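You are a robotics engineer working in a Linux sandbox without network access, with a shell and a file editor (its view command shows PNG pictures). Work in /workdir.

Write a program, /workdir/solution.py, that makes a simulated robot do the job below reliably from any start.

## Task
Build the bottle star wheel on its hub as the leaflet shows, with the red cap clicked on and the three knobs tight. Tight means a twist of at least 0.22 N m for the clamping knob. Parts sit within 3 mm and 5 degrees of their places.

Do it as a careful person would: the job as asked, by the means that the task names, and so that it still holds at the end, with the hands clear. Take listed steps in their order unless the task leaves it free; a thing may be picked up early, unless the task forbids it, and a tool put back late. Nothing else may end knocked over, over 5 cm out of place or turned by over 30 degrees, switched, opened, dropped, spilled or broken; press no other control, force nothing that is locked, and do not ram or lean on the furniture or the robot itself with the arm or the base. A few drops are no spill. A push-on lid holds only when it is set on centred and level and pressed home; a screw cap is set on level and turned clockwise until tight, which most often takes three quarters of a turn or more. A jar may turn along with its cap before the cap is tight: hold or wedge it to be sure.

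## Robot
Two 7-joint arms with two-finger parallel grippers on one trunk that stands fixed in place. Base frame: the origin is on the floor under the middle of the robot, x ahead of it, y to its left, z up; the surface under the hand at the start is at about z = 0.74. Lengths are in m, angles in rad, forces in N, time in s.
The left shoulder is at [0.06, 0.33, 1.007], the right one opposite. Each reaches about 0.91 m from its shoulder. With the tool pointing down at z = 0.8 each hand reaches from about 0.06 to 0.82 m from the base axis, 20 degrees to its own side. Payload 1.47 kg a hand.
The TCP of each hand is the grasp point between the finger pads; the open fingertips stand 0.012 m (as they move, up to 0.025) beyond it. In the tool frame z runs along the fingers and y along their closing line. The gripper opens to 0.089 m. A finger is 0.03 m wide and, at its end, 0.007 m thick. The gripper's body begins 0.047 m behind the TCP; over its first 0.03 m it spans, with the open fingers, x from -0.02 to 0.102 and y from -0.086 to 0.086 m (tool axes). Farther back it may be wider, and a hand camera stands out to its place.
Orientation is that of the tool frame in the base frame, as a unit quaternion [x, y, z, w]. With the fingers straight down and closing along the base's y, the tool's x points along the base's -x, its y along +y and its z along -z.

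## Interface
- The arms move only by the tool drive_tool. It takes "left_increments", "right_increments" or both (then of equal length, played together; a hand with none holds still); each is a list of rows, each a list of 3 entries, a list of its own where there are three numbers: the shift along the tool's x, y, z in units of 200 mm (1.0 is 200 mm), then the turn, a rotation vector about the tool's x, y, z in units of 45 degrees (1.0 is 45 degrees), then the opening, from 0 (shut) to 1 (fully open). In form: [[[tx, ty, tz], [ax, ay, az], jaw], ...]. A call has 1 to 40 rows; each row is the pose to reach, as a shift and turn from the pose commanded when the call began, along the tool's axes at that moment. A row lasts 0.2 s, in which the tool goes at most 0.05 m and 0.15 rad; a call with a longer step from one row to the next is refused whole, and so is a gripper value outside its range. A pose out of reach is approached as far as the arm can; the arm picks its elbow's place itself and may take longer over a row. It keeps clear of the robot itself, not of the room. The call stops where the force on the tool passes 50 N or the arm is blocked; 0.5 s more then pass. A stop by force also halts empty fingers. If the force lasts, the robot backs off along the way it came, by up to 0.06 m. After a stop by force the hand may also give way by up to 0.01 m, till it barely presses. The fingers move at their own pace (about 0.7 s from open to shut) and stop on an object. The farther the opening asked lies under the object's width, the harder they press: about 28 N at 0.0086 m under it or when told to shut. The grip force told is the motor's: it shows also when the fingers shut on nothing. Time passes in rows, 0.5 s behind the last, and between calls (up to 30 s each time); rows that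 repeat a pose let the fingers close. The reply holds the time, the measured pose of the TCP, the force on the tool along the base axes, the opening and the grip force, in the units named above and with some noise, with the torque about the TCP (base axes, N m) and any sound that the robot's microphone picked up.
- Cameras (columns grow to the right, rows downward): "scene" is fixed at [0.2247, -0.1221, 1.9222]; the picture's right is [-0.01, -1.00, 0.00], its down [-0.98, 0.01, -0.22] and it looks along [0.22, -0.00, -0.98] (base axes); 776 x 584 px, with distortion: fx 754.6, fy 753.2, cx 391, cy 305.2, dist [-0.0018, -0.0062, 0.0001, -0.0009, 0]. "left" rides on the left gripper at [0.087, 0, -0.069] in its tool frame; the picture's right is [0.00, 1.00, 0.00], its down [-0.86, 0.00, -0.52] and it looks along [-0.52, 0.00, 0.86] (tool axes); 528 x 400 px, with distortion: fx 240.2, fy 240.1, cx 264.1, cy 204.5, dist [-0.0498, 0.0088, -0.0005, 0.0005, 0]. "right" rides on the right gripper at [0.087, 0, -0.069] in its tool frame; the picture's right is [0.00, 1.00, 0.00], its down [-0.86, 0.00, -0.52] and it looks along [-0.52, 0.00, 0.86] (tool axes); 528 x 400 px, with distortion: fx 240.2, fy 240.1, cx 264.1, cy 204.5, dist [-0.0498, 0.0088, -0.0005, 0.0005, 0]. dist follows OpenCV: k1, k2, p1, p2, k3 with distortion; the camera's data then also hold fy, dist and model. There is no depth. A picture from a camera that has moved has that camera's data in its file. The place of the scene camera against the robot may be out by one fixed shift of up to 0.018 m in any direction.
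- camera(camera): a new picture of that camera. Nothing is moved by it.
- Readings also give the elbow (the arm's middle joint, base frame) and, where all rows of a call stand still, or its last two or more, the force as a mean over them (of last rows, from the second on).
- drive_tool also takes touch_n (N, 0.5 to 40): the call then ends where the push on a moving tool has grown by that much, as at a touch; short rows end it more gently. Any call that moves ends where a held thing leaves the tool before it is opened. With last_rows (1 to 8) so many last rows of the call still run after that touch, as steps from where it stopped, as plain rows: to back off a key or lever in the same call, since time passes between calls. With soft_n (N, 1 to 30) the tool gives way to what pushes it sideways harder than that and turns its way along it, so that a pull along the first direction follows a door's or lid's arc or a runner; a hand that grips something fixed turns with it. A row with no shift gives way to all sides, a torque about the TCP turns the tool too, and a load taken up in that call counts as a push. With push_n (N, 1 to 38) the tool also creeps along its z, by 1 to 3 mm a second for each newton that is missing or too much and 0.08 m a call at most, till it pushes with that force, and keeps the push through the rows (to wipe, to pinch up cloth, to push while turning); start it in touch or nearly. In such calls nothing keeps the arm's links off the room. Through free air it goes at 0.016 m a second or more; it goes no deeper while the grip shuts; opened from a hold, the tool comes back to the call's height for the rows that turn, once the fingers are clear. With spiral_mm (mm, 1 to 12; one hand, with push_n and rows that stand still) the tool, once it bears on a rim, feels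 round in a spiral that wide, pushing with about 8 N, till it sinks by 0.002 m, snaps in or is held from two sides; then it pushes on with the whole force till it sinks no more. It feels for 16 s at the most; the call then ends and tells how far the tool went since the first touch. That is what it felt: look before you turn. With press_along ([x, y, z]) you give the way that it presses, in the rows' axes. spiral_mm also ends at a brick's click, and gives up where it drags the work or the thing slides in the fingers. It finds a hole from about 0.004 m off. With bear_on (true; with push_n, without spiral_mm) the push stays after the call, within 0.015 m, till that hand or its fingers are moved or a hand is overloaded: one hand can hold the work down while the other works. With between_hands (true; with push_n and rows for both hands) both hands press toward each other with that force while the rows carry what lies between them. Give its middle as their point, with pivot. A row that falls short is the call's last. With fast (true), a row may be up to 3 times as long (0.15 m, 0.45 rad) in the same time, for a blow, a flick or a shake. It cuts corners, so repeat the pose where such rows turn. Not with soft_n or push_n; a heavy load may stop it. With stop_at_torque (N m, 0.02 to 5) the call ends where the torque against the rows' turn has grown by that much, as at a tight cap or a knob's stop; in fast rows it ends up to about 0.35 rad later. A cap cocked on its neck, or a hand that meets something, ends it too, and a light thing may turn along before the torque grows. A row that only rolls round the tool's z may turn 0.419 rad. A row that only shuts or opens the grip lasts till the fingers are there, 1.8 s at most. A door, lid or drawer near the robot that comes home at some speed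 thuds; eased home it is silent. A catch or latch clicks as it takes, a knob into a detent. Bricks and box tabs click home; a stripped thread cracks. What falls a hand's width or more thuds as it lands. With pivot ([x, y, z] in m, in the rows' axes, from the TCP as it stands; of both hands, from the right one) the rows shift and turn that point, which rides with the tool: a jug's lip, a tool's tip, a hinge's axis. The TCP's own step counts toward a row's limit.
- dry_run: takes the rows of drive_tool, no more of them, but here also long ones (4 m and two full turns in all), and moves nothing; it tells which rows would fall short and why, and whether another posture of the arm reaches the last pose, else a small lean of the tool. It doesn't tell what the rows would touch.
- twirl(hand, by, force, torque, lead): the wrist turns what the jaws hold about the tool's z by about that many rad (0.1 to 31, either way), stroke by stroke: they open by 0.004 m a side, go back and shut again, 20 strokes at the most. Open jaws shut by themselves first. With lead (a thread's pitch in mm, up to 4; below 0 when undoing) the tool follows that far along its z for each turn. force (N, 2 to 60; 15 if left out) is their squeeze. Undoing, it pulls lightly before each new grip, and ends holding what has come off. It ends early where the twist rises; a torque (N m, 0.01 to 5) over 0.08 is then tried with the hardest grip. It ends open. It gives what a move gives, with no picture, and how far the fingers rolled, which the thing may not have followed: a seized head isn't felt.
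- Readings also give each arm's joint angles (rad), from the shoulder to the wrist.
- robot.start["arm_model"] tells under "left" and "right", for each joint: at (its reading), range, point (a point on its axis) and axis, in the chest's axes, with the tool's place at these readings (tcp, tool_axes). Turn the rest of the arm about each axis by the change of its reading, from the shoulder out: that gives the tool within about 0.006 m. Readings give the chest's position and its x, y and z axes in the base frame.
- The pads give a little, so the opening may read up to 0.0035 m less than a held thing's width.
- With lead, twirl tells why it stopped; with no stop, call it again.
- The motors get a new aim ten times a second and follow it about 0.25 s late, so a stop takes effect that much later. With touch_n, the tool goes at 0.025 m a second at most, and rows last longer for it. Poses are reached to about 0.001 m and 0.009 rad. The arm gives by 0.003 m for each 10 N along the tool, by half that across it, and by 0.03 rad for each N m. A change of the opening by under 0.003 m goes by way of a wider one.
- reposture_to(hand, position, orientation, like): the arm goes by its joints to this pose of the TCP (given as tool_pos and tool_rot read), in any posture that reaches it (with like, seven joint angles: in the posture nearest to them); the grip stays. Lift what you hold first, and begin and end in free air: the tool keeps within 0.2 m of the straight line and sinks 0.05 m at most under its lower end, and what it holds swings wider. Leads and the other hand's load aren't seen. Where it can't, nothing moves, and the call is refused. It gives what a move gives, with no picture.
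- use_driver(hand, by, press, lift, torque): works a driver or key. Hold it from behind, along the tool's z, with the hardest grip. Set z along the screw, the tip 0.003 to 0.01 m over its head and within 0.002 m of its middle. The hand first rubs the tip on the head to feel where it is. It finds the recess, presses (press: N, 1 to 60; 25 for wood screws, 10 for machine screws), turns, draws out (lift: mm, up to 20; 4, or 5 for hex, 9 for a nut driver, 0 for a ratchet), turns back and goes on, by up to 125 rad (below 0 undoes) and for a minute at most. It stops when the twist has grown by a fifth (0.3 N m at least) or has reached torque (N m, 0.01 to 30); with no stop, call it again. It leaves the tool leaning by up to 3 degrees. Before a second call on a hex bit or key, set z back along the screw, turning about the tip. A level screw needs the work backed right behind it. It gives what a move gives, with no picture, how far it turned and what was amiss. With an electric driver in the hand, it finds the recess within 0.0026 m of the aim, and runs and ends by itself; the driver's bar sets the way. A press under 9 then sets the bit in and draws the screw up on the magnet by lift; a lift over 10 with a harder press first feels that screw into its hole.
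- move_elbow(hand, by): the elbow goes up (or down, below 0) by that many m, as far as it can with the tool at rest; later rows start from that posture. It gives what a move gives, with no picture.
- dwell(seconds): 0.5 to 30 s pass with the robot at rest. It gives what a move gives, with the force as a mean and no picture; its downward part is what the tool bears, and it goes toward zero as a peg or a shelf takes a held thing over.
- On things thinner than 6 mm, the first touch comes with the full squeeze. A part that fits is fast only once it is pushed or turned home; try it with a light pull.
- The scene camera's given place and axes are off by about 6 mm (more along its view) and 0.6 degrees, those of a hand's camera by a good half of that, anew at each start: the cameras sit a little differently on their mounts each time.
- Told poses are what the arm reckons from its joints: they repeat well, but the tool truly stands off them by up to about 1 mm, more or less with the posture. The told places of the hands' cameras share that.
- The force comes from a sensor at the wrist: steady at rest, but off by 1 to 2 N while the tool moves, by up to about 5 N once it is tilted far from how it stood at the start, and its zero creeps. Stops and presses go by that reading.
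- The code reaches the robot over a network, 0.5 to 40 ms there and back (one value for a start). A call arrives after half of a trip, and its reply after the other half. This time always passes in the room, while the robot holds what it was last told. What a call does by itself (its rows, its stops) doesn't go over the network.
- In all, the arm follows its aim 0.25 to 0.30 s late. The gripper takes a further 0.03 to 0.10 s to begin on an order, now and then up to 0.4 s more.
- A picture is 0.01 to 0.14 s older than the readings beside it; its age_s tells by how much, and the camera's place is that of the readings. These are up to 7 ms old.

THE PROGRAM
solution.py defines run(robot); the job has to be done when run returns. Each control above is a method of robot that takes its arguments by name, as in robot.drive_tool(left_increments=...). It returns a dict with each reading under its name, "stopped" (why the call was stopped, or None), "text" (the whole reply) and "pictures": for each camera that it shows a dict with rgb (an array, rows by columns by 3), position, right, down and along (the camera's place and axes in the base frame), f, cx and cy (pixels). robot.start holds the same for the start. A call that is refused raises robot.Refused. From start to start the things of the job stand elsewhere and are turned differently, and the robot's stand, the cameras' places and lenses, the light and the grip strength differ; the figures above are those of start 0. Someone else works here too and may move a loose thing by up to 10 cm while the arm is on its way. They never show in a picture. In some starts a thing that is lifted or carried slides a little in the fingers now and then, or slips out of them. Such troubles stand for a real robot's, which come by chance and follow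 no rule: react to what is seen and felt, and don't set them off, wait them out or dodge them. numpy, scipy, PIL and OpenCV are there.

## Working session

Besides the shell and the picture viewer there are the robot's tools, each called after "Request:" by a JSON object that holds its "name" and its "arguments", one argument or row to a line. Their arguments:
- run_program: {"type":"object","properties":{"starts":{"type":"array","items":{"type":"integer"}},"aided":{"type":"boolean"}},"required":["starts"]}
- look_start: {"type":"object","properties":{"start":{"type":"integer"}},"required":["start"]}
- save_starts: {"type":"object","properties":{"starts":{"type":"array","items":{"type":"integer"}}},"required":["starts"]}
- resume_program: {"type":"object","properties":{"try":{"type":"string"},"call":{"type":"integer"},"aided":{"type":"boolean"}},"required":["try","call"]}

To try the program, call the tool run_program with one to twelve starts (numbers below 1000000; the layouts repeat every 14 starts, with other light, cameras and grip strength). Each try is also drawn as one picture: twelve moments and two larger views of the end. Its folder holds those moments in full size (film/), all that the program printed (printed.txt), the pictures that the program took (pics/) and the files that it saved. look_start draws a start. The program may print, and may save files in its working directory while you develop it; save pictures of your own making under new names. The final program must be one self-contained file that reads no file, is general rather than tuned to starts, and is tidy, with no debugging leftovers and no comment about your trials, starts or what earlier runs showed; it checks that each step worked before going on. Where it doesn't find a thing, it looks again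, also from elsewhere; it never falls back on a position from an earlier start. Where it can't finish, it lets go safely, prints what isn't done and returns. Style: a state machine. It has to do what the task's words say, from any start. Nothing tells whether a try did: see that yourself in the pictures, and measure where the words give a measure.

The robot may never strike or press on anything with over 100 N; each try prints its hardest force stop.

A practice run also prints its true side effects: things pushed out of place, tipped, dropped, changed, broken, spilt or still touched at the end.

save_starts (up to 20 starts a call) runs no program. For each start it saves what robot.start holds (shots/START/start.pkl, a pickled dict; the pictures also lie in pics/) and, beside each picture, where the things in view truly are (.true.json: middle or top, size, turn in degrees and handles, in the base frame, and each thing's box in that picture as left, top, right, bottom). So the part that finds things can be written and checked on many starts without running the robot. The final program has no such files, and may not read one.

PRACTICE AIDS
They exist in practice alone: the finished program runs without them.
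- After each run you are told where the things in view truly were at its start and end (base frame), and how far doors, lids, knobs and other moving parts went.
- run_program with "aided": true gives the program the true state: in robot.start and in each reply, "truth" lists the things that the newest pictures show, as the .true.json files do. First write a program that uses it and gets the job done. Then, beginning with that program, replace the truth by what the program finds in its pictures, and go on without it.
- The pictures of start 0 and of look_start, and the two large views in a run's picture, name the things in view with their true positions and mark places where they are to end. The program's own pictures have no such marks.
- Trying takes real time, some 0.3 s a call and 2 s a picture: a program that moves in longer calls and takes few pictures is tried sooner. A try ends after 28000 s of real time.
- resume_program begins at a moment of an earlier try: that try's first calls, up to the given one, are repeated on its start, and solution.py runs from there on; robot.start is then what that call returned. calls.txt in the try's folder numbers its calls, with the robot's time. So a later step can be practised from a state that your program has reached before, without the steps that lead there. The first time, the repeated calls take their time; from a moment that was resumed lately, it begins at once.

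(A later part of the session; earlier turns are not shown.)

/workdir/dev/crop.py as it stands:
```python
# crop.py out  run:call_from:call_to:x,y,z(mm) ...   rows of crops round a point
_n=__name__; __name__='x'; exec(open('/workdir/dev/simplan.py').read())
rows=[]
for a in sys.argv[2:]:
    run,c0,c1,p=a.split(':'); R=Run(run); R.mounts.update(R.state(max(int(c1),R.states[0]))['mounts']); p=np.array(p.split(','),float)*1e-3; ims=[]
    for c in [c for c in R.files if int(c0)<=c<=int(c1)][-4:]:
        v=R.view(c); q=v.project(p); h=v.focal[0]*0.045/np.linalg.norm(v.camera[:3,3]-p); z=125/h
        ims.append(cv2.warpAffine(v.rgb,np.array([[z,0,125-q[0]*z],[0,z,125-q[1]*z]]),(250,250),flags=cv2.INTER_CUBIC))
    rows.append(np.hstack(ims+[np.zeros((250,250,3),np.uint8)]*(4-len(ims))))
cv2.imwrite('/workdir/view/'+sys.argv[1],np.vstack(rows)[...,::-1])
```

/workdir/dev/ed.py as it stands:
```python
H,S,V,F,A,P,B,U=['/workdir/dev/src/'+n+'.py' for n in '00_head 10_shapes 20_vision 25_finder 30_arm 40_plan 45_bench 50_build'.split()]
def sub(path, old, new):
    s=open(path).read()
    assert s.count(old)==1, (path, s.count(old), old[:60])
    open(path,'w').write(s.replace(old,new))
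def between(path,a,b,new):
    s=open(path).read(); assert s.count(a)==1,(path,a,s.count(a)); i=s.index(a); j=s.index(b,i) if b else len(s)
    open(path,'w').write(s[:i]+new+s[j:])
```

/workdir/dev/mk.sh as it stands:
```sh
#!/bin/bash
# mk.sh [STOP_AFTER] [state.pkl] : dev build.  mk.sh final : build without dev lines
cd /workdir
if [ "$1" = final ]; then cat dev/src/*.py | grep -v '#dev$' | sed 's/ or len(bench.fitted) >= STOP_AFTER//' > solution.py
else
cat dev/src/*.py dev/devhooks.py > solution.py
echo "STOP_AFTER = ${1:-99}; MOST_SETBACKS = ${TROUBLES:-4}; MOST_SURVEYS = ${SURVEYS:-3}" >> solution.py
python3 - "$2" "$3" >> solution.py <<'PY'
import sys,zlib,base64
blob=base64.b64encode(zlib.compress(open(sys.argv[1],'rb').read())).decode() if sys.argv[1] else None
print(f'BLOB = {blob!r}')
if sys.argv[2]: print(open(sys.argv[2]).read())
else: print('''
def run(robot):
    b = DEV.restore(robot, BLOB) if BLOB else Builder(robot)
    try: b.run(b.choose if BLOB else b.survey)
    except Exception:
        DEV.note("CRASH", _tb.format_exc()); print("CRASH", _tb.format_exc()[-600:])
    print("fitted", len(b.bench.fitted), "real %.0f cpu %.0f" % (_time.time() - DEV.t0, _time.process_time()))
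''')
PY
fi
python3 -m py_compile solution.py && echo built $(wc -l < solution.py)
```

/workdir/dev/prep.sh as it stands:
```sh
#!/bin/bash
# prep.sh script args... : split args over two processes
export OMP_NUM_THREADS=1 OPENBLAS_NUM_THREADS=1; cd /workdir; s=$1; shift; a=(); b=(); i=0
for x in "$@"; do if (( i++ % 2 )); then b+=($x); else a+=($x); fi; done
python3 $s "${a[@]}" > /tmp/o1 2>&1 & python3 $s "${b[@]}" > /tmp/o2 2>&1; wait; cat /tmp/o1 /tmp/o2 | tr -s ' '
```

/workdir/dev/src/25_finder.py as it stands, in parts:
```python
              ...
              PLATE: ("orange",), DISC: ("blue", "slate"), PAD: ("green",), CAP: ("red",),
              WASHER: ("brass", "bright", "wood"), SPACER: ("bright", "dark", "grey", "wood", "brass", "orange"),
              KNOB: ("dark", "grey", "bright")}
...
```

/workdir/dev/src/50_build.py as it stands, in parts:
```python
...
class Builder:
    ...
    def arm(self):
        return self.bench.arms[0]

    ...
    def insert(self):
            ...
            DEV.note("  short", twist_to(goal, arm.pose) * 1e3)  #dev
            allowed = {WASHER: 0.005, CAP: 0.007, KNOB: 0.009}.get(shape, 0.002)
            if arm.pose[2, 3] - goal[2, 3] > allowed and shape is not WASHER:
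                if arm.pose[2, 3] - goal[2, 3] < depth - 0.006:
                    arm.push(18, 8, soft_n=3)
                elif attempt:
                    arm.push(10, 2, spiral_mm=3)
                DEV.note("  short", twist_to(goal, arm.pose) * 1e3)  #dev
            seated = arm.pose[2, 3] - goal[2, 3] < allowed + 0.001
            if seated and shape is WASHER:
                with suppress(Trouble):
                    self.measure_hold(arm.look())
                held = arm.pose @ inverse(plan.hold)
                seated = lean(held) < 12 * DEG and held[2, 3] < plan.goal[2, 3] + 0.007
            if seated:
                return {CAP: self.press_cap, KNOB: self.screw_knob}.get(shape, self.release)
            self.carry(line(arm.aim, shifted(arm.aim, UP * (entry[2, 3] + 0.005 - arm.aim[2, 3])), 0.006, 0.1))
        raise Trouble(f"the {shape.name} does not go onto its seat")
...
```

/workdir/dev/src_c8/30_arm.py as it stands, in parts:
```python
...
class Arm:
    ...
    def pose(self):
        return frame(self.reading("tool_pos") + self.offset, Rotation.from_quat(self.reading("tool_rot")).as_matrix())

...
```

View /workdir/view/paints.png

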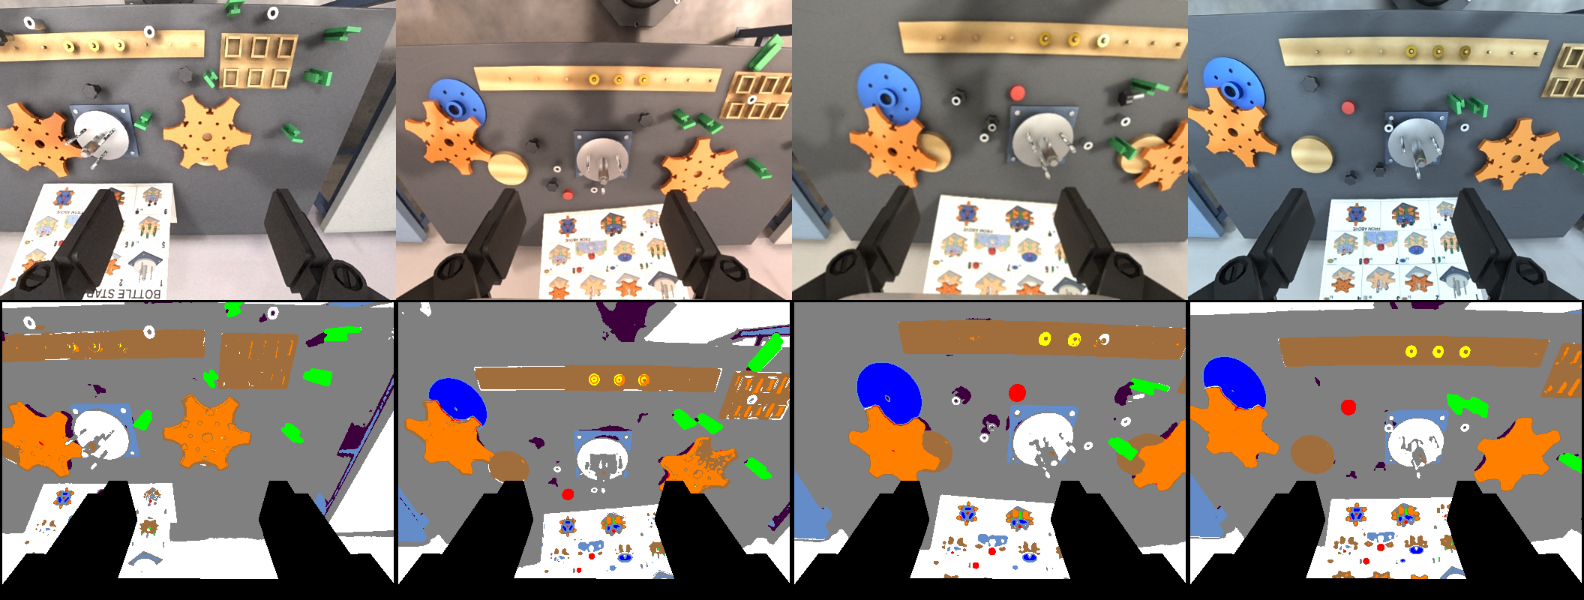

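```bash
cd /workdir && cat > /tmp/e5.py <<'EOF'
exec(open('/workdir/dev/ed.py').read())
sub(U,'''            seated = arm.pose[2, 3] - goal[2, 3] < allowed + 0.001
''','''            seated = arm.pose[2, 3] - goal[2, 3] < max(allowed, 0.005) + 0.001
''')
sub(F,'WASHER: ("brass", "bright", "wood")','WASHER: ("brass", "bright", "wood", "orange")')
EOF
python3 /tmp/e5.py; grep -n -E 'knob' runs/027_start90/log.txt | cut -c1-150 | head -12; echo; grep -n -B12 -A14 'TROUBLE' runs/027_start94/log.txt | grep -v -E 'TEXT|==' | cut -c1-200; python3 dev/crop.py c.png 027_start90:135:204:567,-326,760 027_start90:244:274:567,-326,760 027_start90:274:282:561,-390,760
```

```text
87:243 347 small knob [ 462.1 -210.4 741. 22.4 0. ] 0.475
88:243 347 small knob [ 567.5 -326.1 741.5 12.7 0. ] 0.556
89:243 347 small knob [ 335.8 -345.7 741.9 17. 0. ] 0.487
94:249 395 recheck knob [ 461.5 -209.8 740. 22. 0. ] [-0.66 0.63 -0.99] 0.475 0.524
95:249 395 recheck knob [ 335.6 -345.2 739.6 18.7 0. ] [-0.17 0.44 -2.31] 0.487 0.544
117:249 395 KNOWN knob [ 461.5 -209.8 740. 22. 0. ] 0.524
118:249 395 KNOWN knob [ 567.5 -326.1 741.5 12.7 0. ] 0.556
119:249 395 KNOWN knob [ 335.6 -345.2 739.6 18.7 0. ] 0.544
122:249 395 PLAN right knob [ 461.5 -209.8 740. 22. 0. ] -> [ 498. -356. 740. 22. 0.] table w 33 droop 0 tool [ 461.5 -214.1 787. 90. 165. ] tilt 15
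136:269 432 PLAN right knob [ 567.5 -326.1 741.5 12.7 0. ] -> [ 660. -356. 740. 12.7 0. ] table w 33 droop 0 tool [ 567.5 -330.4 788.4 90. 165. ] tilt
139:273 438 TROUBLE the knob is not where it was 
142:282 452 recheck knob [ 498.4 -356.8 740.2 22.1 0. ] [-0.28 -0.7 0.11] 0.524 0.62

208-280 493   inserted [509.43 -13.86 830.71] F [ 0. -0.1 -0.1] Tq [ 0.01 -0.01 0.02] op 18.3 28.3 None
209-280 493   short [-0.35 0.71 0.29 6.62 -2.83 -0.81]
212-284 497   wheel [ 0.35 -0.23 0.1 -2.61 -1.27 -3.73] 0.807
213-284 497   CHECK spacer [-0.1 0.48 -0.37 -7.64 0. -6.17] 0.559
215-284 497 PLAN right spacer [480. 125.8 739.7 0.6 0. ] -> [509.4 -86.8 787.5 -0.1 0. ] seat w 20 droop 0 tool [480. 125.8 782.7 45. 180. ] tilt 0.0083
217-288 504   seen [ 0.88 0.26 0.42 -10.58 -6.38 -90.37] 0.526 [0.62]
219-291 509   gripped [480.63 126.84 783.11] F [ 0. -0.1 0.2] Tq [ 0.03 -0.01 0.02] op 0.0 22.2 None
220:291 509 TROUBLE the fingers did not close on the spacer as they should 
223-300 527 recheck pad [406. 135.3 739.8 167.6 0. ] [0.52 0.78 0.35] 0.68 0.728
224-300 527 recheck pad [540.8 135.4 740.6 78.6 0.1] [0.48 0.52 0.66] 0.627 0.731
225-300 527 recheck knob [426.4 149.3 756.4 12.2 90. ] [1.16 0.77 1.74] 0.444 0.55
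226-300 527 small spacer [526.9 77.2 740.5 0. 0. ] 0.598
228-300 527 PLAN right spacer [526.9 77.2 740.5 0. 0. ] -> [509.4 -86.8 787.5 -0.1 0. ] seat w 20 droop 0 tool [526.9 77.2 783.5 90. 180. ] tilt -0.0126
231-305 537   seen [ 0.37 -0.35 -0.16 -16.47 2.17 52.15] 0.54 [0.54]
233-308 542   gripped [527.13 77.34 783.01] F [0. 0. 0.1] Tq [ 0. -0.02 0.01] op 20.0 28.0 None
```

View /workdir/view/c.png

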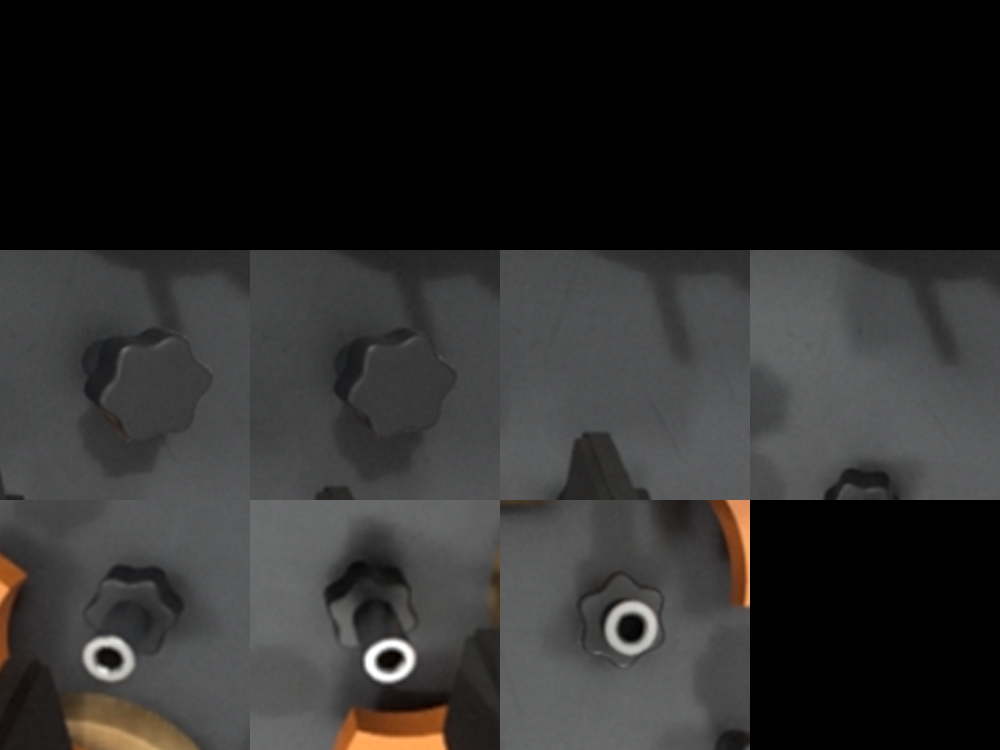

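```bash
cd /workdir && TROUBLES=6 SURVEYS=5 dev/mk.sh && dev/prep.sh dev/t_first.py 027_start92:1.45,1.45,1.45 025_start82:1.5,1.35,1.2 027_start94:1.45,1.45,1.45 027_start86:1.5,1.5,1.5 027_start87:1.3,1.3,1.3 025_start79:1.3,1.3,1.3 025_start70 025_start71 025_start74 025_start81 025_start83 027_start91
```

```text
built 2381
027_start92:1.45,1.45,1.45 L 8 st0.76 st0.64 hu0.50 | large 7 small 16 top 78735 wall 4756 59s min 0.58 BAD []
027_start94:1.45,1.45,1.45 L 10 st0.73 st0.70 hu0.53 | large 8 small 16 top 83054 wall 7845 58s min 0.54 BAD []
027_start87:1.3,1.3,1.3 L 3 st0.56 st0.58 hu0.51 | large 7 small 16 top 82947 wall 7337 61s min 0.63 BAD []
025_start70 L 0 st0.50 st0.65 hu0.56 | large 7 small 16 top 83601 wall 7037 62s min 0.48 BAD [('pad', [337.0, 140.0, 755.0], 0.48)]
025_start74 L 4 st0.67 st0.71 hu0.47 | large 7 small 16 top 83568 wall 7456 63s min 0.49 BAD []
025_start83 L 13 st0.66 st0.76 hu0.56 | large 7 small 16 top 78895 wall 5570 61s min 0.45 BAD []
025_start82:1.5,1.35,1.2 L 12 st0.58 st0.62 hu0.54 | large 7 small 16 top 72956 wall 4270 60s min 0.43 BAD []
027_start86:1.5,1.5,1.5 L 2 st0.70 st0.70 hu0.43 | large 7 small 16 top 83055 wall 8188 65s min 0.59 BAD []
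025_start79:1.3,1.3,1.3 L 9 st0.76 st0.71 hu0.47 | large 7 small 16 top 80599 wall 10557 57s min 0.61 BAD []
025_start71 L 1 st0.65 st0.66 hu0.58 | large 6 small 16 top 81808 wall 8690 65s min 0.59 BAD []
025_start81 L 11 st0.82 st0.63 hu0.39 | large 8 small 16 top 86210 wall 10509 68s min 0.55 BAD []
027_start91 L 7 st0.75 st0.71 hu0.48 | large 7 small 16 top 83050 wall 7947 97s min 0.44 BAD []
```

Request:
{"name": "run_program", "arguments": {
  "starts": [543,531,510,574,563,534,578]
}}

```text
start 543: the program ran to its end; ended at 1610 s after 725 calls; force stops 0; side effects: none; picture: runs/032_start543/film.png
truly, at the start (base frame, m): star plate middle [0.483, 0.165, 0.764], turned -4.0 degrees; star plate middle [0.503, -0.281, 0.762], turned 102.0 degrees; pocket pad middle [0.338, 0.392, 0.775], turned 98.0 degrees; pocket pad middle [0.223, 0.206, 0.775], turned -175.0 degrees; pocket pad middle [0.432, 0.017, 0.775], turned -27.0 degrees; pocket pad middle [0.26, 0.414, 0.775], turned 177.0 degrees; pocket pad middle [0.34, 0.169, 0.775], turned -50.0 degrees; pocket pad middle [0.466, 0.375, 0.775], turned -10.0 degrees; spacer middle [0.26, 0.051, 0.763], turned 9.0 degrees; brass washer middle [0.28, -0.017, 0.759], turned -90.0 degrees; spacer middle [0.229, 0.28, 0.755], turned 133.0 degrees; brass washer middle [0.28, -0.07, 0.759], turned -90.0 degrees; spacer middle [0.239, -0.181, 0.755], turned -120.0 degrees; brass washer middle [0.28, -0.123, 0.759], turned -90.0 degrees; clamp disc middle [0.406, -0.558, 0.75], turned -98.0 degrees; clamping knob middle [0.336, 0.116, 0.76], turned 171.0 degrees
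truly, at the end (base frame, m): star plate middle [0.48, -0.1, 0.823], turned -30.0 degrees; star plate middle [0.48, -0.1, 0.781], turned 90.0 degrees; pocket pad middle [0.48, -0.17, 0.81], turned -90.0 degrees; pocket pad middle [0.42, -0.135, 0.81], turned -150.0 degrees; pocket pad middle [0.541, -0.065, 0.81], turned 30.0 degrees; pocket pad middle [0.541, -0.134, 0.81], turned -29.0 degrees; pocket pad middle [0.479, -0.03, 0.81], turned 90.0 degrees; pocket pad middle [0.419, -0.065, 0.81], turned 150.0 degrees; clamp disc middle [0.48, -0.1, 0.839], turned -90.0 degrees; clamping knob middle [0.522, -0.1, 0.858], turned -149.0 degrees; clamping knob middle [0.459, -0.136, 0.858], turned -154.0 degrees; shaft cap middle [0.48, -0.1, 0.858], turned -12.0 degrees; screw cap box middle [0.305, -1.095, 0.758], turned -3.0 degrees
Setback: the washer is not where it was.
The star wheel is built.
fitted 19 real 1509 cpu 143

start 531: the program ran to its end; ended at 1656 s after 732 calls; force stops 0; side effects: none; picture: runs/032_start531/film.png
truly, at the start (base frame, m): star plate middle [0.625, 0.07, 0.764], turned -82.0 degrees; star plate middle [0.536, -0.608, 0.75], turned -148.0 degrees; pocket pad middle [0.391, 0.329, 0.775], turned 66.0 degrees; pocket pad middle [0.458, -0.02, 0.775], turned 26.0 degrees; pocket pad middle [0.598, 0.231, 0.775], turned 10.0 degrees; pocket pad middle [0.468, 0.043, 0.775], turned 43.0 degrees; pocket pad middle [0.324, 0.14, 0.75], turned -21.0 degrees; pocket pad middle [0.523, 0.364, 0.775], turned -41.0 degrees; spacer middle [0.414, 0.129, 0.759], turned -97.0 degrees; brass washer middle [0.38, -0.117, 0.759], turned -90.0 degrees; spacer middle [0.685, -0.221, 0.755], turned -114.0 degrees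; brass washer middle [0.38, -0.17, 0.759], turned -90.0 degrees; spacer middle [0.61, -0.322, 0.755], turned 42.0 degrees; brass washer middle [0.38, -0.223, 0.759], turned -90.0 degrees; clamp disc middle [0.446, -0.556, 0.75], turned -66.0 degrees; clamping knob middle [0.537, -0.378, 0.76], turned 14.0 degrees
truly, at the end (base frame, m): star plate middle [0.58, -0.2, 0.781], turned -150.0 degrees; star plate middle [0.58, -0.2, 0.823], turned -90.0 degrees; pocket pad middle [0.641, -0.165, 0.81], turned 30.0 degrees; pocket pad middle [0.52, -0.165, 0.81], turned 150.0 degrees; pocket pad middle [0.581, -0.13, 0.81], turned 90.0 degrees; pocket pad middle [0.52, -0.235, 0.81], turned -150.0 degrees; pocket pad middle [0.641, -0.235, 0.81], turned -30.0 degrees; brass washer middle [0.559, -0.236, 0.836], turned -101.0 degrees; brass washer middle [0.559, -0.163, 0.836], turned -92.0 degrees; brass washer middle [0.622, -0.2, 0.836], turned -121.0 degrees; clamping knob middle [0.622, -0.2, 0.858], turned -32.0 degrees
Setback: the red cap is not where it was.
The star wheel is built.
fitted 19 real 1505 cpu 143

start 510: the program ran to its end; ended at 1661 s after 732 calls; force stops 0; side effects: none; picture: runs/032_start510/film.png
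truly, at the start (base frame, m): star plate middle [0.582, -0.01, 0.759], turned 163.0 degrees; star plate middle [0.556, -0.514, 0.761], turned -38.0 degrees; pocket pad middle [0.496, 0.156, 0.775], turned -7.0 degrees; pocket pad middle [0.587, 0.227, 0.775], turned -35.0 degrees; pocket pad middle [0.331, 0.185, 0.775], turned 143.0 degrees; pocket pad middle [0.584, 0.285, 0.775], turned -102.0 degrees; pocket pad middle [0.582, 0.163, 0.775], turned 169.0 degrees; pocket pad middle [0.471, 0.301, 0.775], turned -178.0 degrees; spacer middle [0.412, 0.201, 0.759], turned -116.0 degrees; brass washer middle [0.38, -0.117, 0.759], turned -90.0 degrees; spacer middle [0.434, -0.297, 0.749], turned 90.0 degrees; brass washer middle [0.38, -0.17, 0.759], turned -90.0 degrees; spacer middle [0.46, -0.288, 0.755], turned 18.0 degrees; brass washer middle [0.38, -0.223, 0.759], turned -90.0 degrees; clamp disc middle [0.435, -0.61, 0.75], turned -85.0 degrees; clamping knob middle [0.336, -0.346, 0.76], turned -102.0 degrees
truly, at the end (base frame, m): star plate middle [0.58, -0.2, 0.781], turned 150.0 degrees; star plate middle [0.58, -0.2, 0.823], turned -30.0 degrees; pocket pad middle [0.519, -0.166, 0.81], turned 150.0 degrees; pocket pad middle [0.579, -0.13, 0.81], turned 90.0 degrees; pocket pad middle [0.641, -0.235, 0.81], turned -29.0 degrees; brass washer middle [0.559, -0.163, 0.836], turned -82.0 degrees; brass washer middle [0.622, -0.2, 0.836], turned -100.0 degrees; clamp disc middle [0.58, -0.2, 0.839], turned -90.0 degrees; clamping knob middle [0.559, -0.236, 0.858], turned -156.0 degrees; clamping knob middle [0.559, -0.164, 0.858], turned -93.0 degrees; clamping knob middle [0.622, -0.2, 0.858], turned -29.0 degrees; shaft cap middle [0.58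, -0.2, 0.858], turned -96.0 degrees
The star wheel is built.
fitted 19 real 1533 cpu 121

start 574: the program ran to its end; ended at 1804 s after 843 calls; force stops 0; side effects: none; picture: runs/032_start574/film.png
truly, at the start (base frame, m): star plate middle [0.575, 0.12, 0.764], turned -82.0 degrees; star plate middle [0.563, -0.515, 0.759], turned 3.0 degrees; pocket pad middle [0.294, 0.261, 0.775], turned 25.0 degrees; pocket pad middle [0.412, 0.122, 0.775], turned 61.0 degrees; pocket pad middle [0.662, -0.117, 0.775], turned -179.0 degrees; pocket pad middle [0.379, 0.335, 0.775], turned -129.0 degrees; pocket pad middle [0.534, 0.349, 0.775], turned 40.0 degrees; pocket pad middle [0.338, 0.136, 0.764], turned -10.0 degrees; spacer middle [0.412, -0.121, 0.755], turned 177.0 degrees; brass washer middle [0.33, -0.067, 0.759], turned -90.0 degrees; spacer middle [0.433, -0.279, 0.755], turned 146.0 degrees; brass washer middle [0.33, -0.12, 0.759], turned -90.0 degrees; spacer middle [0.42, -0.042, 0.755], turned -51.0 degrees; brass washer middle [0.33, -0.173, 0.759], turned -90.0 degrees; clamp disc middle [0.408, -0.548, 0.75], turned -76.0 degrees; clamping knob middle [0.638, -0.048, 0.76], turned -178.0 degrees
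truly, at the end (base frame, m): star plate middle [0.53, -0.15, 0.781], turned -90.0 degrees; star plate middle [0.53, -0.15, 0.823], turned 31.0 degrees; pocket pad middle [0.469, -0.116, 0.81], turned 151.0 degrees; pocket pad middle [0.591, -0.184, 0.81], turned -28.0 degrees; pocket pad middle [0.47, -0.186, 0.81], turned -149.0 degrees; pocket pad middle [0.531, -0.22, 0.81], turned -90.0 degrees; spacer middle [0.509, -0.186, 0.802], turned 175.0 degrees; brass washer middle [0.509, -0.186, 0.836], turned -118.0 degrees; brass washer middle [0.51, -0.114, 0.836], turned -80.0 degrees; brass washer middle [0.572, -0.15, 0.836], turned -60.0 degrees; clamp disc middle [0.53, -0.15, 0.839], turned -90.0 degrees; clamping knob middle [0.572, -0.15, 0.858], turned 151.0 degrees; clamping knob middle [0.509, -0.113, 0.858], turned 149.0 degrees; clamping knob middle [0.509, -0.186, 0.858], turned 25.0 degrees; shaft cap middle [0.53, -0.15, 0.858], turned -46.0 degrees
Setback: the right camera could not be set up.
The star wheel is built.
fitted 19 real 1601 cpu 155

start 563: the program ran to its end; ended at 1583 s after 711 calls; force stops 0; side effects: none; picture: runs/032_start563/film.png
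truly, at the start (base frame, m): star plate middle [0.575, 0.12, 0.764], turned -82.0 degrees; star plate middle [0.503, -0.609, 0.75], turned 90.0 degrees; pocket pad middle [0.297, 0.277, 0.775], turned 116.0 degrees; pocket pad middle [0.378, 0.434, 0.775], turned -157.0 degrees; pocket pad middle [0.426, -0.071, 0.775], turned -72.0 degrees; pocket pad middle [0.598, 0.384, 0.775], turned -171.0 degrees; pocket pad middle [0.586, 0.281, 0.775], turned 94.0 degrees; pocket pad middle [0.435, -0.028, 0.775], turned 99.0 degrees; spacer middle [0.587, 0.325, 0.755], turned 10.0 degrees; brass washer middle [0.33, -0.067, 0.759], turned -90.0 degrees; spacer middle [0.484, -0.216, 0.765], turned 177.0 degrees; brass washer middle [0.33, -0.12, 0.759], turned -90.0 degrees; spacer middle [0.487, -0.037, 0.755], turned -102.0 degrees; brass washer middle [0.33, -0.173, 0.759], turned -90.0 degrees; clamp disc middle [0.402, -0.568, 0.75], turned -102.0 degrees; clamping knob middle [0.387, -0.377, 0.76], turned -103.0 degrees
truly, at the end (base frame, m): star plate middle [0.53, -0.15, 0.781], turned -90.0 degrees; star plate middle [0.53, -0.15, 0.823], turned 150.0 degrees; pocket pad middle [0.591, -0.185, 0.81], turned -30.0 degrees; pocket pad middle [0.53, -0.08, 0.81], turned 90.0 degrees; pocket pad middle [0.591, -0.115, 0.81], turned 30.0 degrees; brass washer middle [0.509, -0.186, 0.836], turned -99.0 degrees; brass washer middle [0.572, -0.15, 0.836], turned -98.0 degrees; clamp disc middle [0.53, -0.15, 0.839], turned -90.0 degrees; clamping knob middle [0.509, -0.186, 0.858], turned -156.0 degrees; clamping knob middle [0.509, -0.113, 0.858], turned -152.0 degrees; clamping knob middle [0.572, -0.15, 0.858], turned 89.0 degrees; shaft cap middle [0.53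, -0.15, 0.858], turned -126.0 degrees
The star wheel is built.
fitted 19 real 1484 cpu 116

start 534: the program ran to its end; ended at 1470 s after 642 calls; force stops 0; side effects: none; picture: runs/032_start534/film.png
truly, at the start (base frame, m): star plate middle [0.575, 0.22, 0.764], turned -82.0 degrees; star plate middle [0.577, -0.254, 0.762], turned 175.0 degrees; pocket pad middle [0.519, 0.428, 0.775], turned -29.0 degrees; pocket pad middle [0.394, 0.126, 0.775], turned -5.0 degrees; pocket pad middle [0.521, 0.042, 0.775], turned 18.0 degrees; pocket pad middle [0.465, 0.286, 0.751], turned 52.0 degrees; pocket pad middle [0.421, 0.457, 0.775], turned 107.0 degrees; pocket pad middle [0.415, 0.082, 0.775], turned -113.0 degrees; spacer middle [0.385, 0.203, 0.755], turned 87.0 degrees; brass washer middle [0.33, 0.033, 0.759], turned -90.0 degrees; spacer middle [0.295, 0.155, 0.755], turned -125.0 degrees; brass washer middle [0.33, -0.02, 0.759], turned -90.0 degrees; spacer middle [0.415, -0.265, 0.755], turned 146.0 degrees; brass washer middle [0.33, -0.073, 0.759], turned -90.0 degrees; clamp disc middle [0.517, -0.571, 0.75], turned -28.0 degrees; clamping knob middle [0.406, -0.051, 0.76], turned -68.0 degrees
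truly, at the end (base frame, m): star plate middle [0.53, -0.05, 0.823], turned -90.0 degrees; star plate middle [0.53, -0.05, 0.781], turned -150.0 degrees; pocket pad middle [0.469, -0.085, 0.81], turned -150.0 degrees; pocket pad middle [0.469, -0.015, 0.81], turned 150.0 degrees; pocket pad middle [0.53, 0.02, 0.81], turned 90.0 degrees; pocket pad middle [0.59, -0.085, 0.81], turned -30.0 degrees; pocket pad middle [0.529, -0.12, 0.81], turned -90.0 degrees; pocket pad middle [0.59, -0.015, 0.81], turned 30.0 degrees; clamp disc middle [0.53, -0.05, 0.839], turned -30.0 degrees; clamping knob middle [0.509, -0.014, 0.858], turned -92.0 degrees; clamping knob middle [0.572, -0.05, 0.858], turned 29.0 degrees; clamping knob middle [0.509, -0.086, 0.858], turned -155.0 degrees; shaft cap middle [0.53, -0.05, 0.858], turned 119.0 degrees; screw cap box middle [0.355, -1.045, 0.758], turned -3.0 degrees; capsule box middle [0.48, -1.04, 0.76], turned 4.0 degrees
The star wheel is built.
fitted 19 real 1417 cpu 125

start 578: the program ran to its end; ended at 1535 s after 668 calls; force stops 0; side effects: none; picture: runs/032_start578/film.png
truly, at the start (base frame, m): star plate middle [0.575, 0.12, 0.764], turned -82.0 degrees; star plate middle [0.554, -0.357, 0.762], turned 156.0 degrees; pocket pad middle [0.539, 0.294, 0.775], turned -9.0 degrees; pocket pad middle [0.276, 0.056, 0.775], turned -72.0 degrees; pocket pad middle [0.295, 0.195, 0.775], turned -23.0 degrees; pocket pad middle [0.473, 0.351, 0.775], turned 63.0 degrees; pocket pad middle [0.443, -0.033, 0.775], turned -78.0 degrees; pocket pad middle [0.391, -0.154, 0.775], turned -161.0 degrees; spacer middle [0.545, -0.034, 0.755], turned -157.0 degrees; brass washer middle [0.33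, -0.067, 0.759], turned -90.0 degrees; spacer middle [0.351, 0.083, 0.763], turned -115.0 degrees; brass washer middle [0.33, -0.12, 0.759], turned -90.0 degrees; spacer middle [0.402, 0.073, 0.755], turned -63.0 degrees; brass washer middle [0.33, -0.173, 0.759], turned -90.0 degrees; clamp disc middle [0.378, -0.633, 0.75], turned -176.0 degrees; clamping knob middle [0.433, -0.09, 0.76], turned 153.0 degrees
truly, at the end (base frame, m): star plate middle [0.53, -0.15, 0.823], turned -90.0 degrees; star plate middle [0.53, -0.15, 0.781], turned 150.0 degrees; pocket pad middle [0.529, -0.22, 0.81], turned -90.0 degrees; pocket pad middle [0.469, -0.115, 0.81], turned 151.0 degrees; pocket pad middle [0.469, -0.185, 0.81], turned -150.0 degrees; pocket pad middle [0.59, -0.186, 0.81], turned -29.0 degrees; pocket pad middle [0.53, -0.08, 0.81], turned 90.0 degrees; pocket pad middle [0.59, -0.115, 0.81], turned 30.0 degrees; brass washer middle [0.509, -0.186, 0.836], turned -24.0 degrees; brass washer middle [0.509, -0.114, 0.836], turned -84.0 degrees; brass washer middle [0.572, -0.15, 0.836], turned -88.0 degrees; clamp disc middle [0.53, -0.15, 0.839], turned -151.0 degrees; clamping knob middle [0.509, -0.186, 0.858], turned 145.0 degrees; clamping knob middle [0.509, -0.114, 0.858], turned -34.0 degrees; clamping knob middle [0.572, -0.15, 0.858], turned 82.0 degrees; shaft cap middle [0.53, -0.15, 0.858], turned 59.0 degrees
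The star wheel is built.
fitted 19 real 1492 cpu 134
```

```bash
cd /workdir && rm -rf dev/src_032 && cp -r dev/src dev/src_032; for s in 543 531; do grep -n -B4 -A9 'TROUBLE' runs/032_start$s/log.txt | grep -v -E 'TEXT|==' | cut -c1-170; echo; done; grep -E 'large star|calibrated|TROUBLE' runs/032_start574/log.txt | cut -c1-150
```

```text
439-556 885 PLAN right washer [280.2 -16.8 758. -3.9 0. ] -> [ 459. -136.3 839.5 0. 0. ] seat w 21.6 droop 0 tool [280.2 -16.8 780.4 45. 180. ] tilt -0.000971
441-560 892   seen [ 0.17 0.33 0.86 -11.09 -1.79 -37.58] 0.275 [0.43]
442:560 892 TROUBLE the washer is not where it was 
445-569 909 recheck knob [372.5 39.5 738.9 16.7 0. ] [-0.24 0.04 -1.33] 0.513 0.361
446-569 909 small washer [280.1 -16.8 757.7 3.1 0. ] 0.447
448-569 909 PLAN right washer [280.1 -16.8 757.7 3.1 0. ] -> [ 459. -136.3 839.5 0. 0. ] seat w 21.6 droop 0 tool [280.1 -16.8 780.2 75. 180. ] tilt 0.000324
450-573 918   seen [ -0.01 -0.5 0.19 -25.22 -8.3 -50.43] 0.491 [0.57]

403-524 899 PLAN right red cap [ 723.7 -303.3 739.1 -0.2 0. ] -> [ 580.2 -199.8 850. 0.1 0. ] seat w 29.6 droop 0 tool [ 723.7 -303.3 768.8 -135. 180. ] tilt -0.0125
405-529 911   seen [ 0.08 -0.76 0.76 -7.13 -7.82 -33.86] 0.233 [0.84]
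406:529 911 TROUBLE the red cap is not where it was 
410-537 927 recheck knob [ 669.5 -341.3 739.3 24.1 0. ] [ 0.77 0.29 -0.78] 0.66 0.552
411-537 927 small red cap [ 723.9 -303.3 739.4 2.6 0. ] 0.725
413-537 927 PLAN right red cap [ 723.9 -303.3 739.4 2.6 0. ] -> [ 580.2 -199.8 850. 0.1 0. ] seat w 29.6 droop 0 tool [ 723.9 -303.3 769.1 -60. 180. ] tilt 0.00299

70 78 large star plate [577.3 121.8 759.3 8.1 0.1] 0.672
70 78 large star plate [ 561.1 -515.1 750.5 33. 6.1] 0.736
81 107 calibrated right 5 0.317 [ -5.66 -3.86 -2.72 -13.63 31.73 -16.49]
81 107 TROUBLE the right camera could not be set up 
149 179 large star plate [576.5 123.1 759.6 8.1 0.1] 0.684
149 179 large star plate [ 539.8 -563.4 746.1 33.3 4.5] 0.788
164 219 calibrated right 6 0.826 [-1.52 1.45 -2.93 0.29 10.93 -1.9 ]
185 260 calibrated left 6 0.817 [ -1.08 -0.72 0.55 -10.78 5.36 -3.01]
191 272 large star plate [574.8 120.6 757.7 8. 0. ] 0.833
191 272 large star plate [ 541.6 -563.4 749.5 33.4 5.1] 0.837
```

```bash
cd /workdir; ls; ls dev; cat dev/mk.sh; wc -l dev/src/*
```

```text
__pycache__
dev
log.txt
pics
runs
shots
solution.py
start0
view
base0.py
base1.py
basefuzz.py
cache
cand.py
cand2.py
casts.py
colours.py
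crop.py
det.py
devhooks.py
dry1.py
dry2.py
dry3.py
dry4.py
dry5.py
e1.py
e2.py
e3.py
e4.py
ed.py
fuzz.py
kin0.py
ld.py
lg.sh
m1.py
measure_models.py
mk.sh
mont.py
mosaic.py
mounts0.pkl
par.sh
prep.sh
rect.py
replay.py
rv.py
sh.sh
shapefit.py
showtop.py
simplan.py
sol_017.py
src
src_025
src_032
src_c3
src_c4
src_c5
src_c7
src_c8
src_old
sv.py
t1.py
t2.py
t3.py
t4.py
t53.py
t56.py
t_all.py
t_ev.py
t_first.py
t_tell.py
tb.py
x_drop.py
x_dry.py
x_elb.py
#!/bin/bash
# mk.sh [STOP_AFTER] [state.pkl] : dev build.  mk.sh final : build without dev lines
cd /workdir
if [ "$1" = final ]; then cat dev/src/*.py | grep -v '#dev$' | sed 's/ or len(bench.fitted) >= STOP_AFTER//' > solution.py
else
cat dev/src/*.py dev/devhooks.py > solution.py
echo "STOP_AFTER = ${1:-99}; MOST_SETBACKS = ${TROUBLES:-4}; MOST_SURVEYS = ${SURVEYS:-3}" >> solution.py
python3 - "$2" "$3" >> solution.py <<'PY'
import sys,zlib,base64
blob=base64.b64encode(zlib.compress(open(sys.argv[1],'rb').read())).decode() if sys.argv[1] else None
print(f'BLOB = {blob!r}')
if sys.argv[2]: print(open(sys.argv[2]).read())
else: print('''
def run(robot):
    b = DEV.restore(robot, BLOB) if BLOB else Builder(robot)
    try: b.run(b.choose if BLOB else b.survey)
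    except Exception:
        DEV.note("CRASH", _tb.format_exc()); print("CRASH", _tb.format_exc()[-600:])
    print("fitted", len(b.bench.fitted), "real %.0f cpu %.0f" % (_time.time() - DEV.t0, _time.process_time()))
''')
PY
fi
python3 -m py_compile solution.py && echo built $(wc -l < solution.py)
    93 dev/src/00_head.py
   210 dev/src/10_shapes.py
   293 dev/src/20_vision.py
   390 dev/src/25_finder.py
   193 dev/src/30_arm.py
   453 dev/src/40_plan.py
   258 dev/src/45_bench.py
   432 dev/src/50_build.py
  2322 total
```

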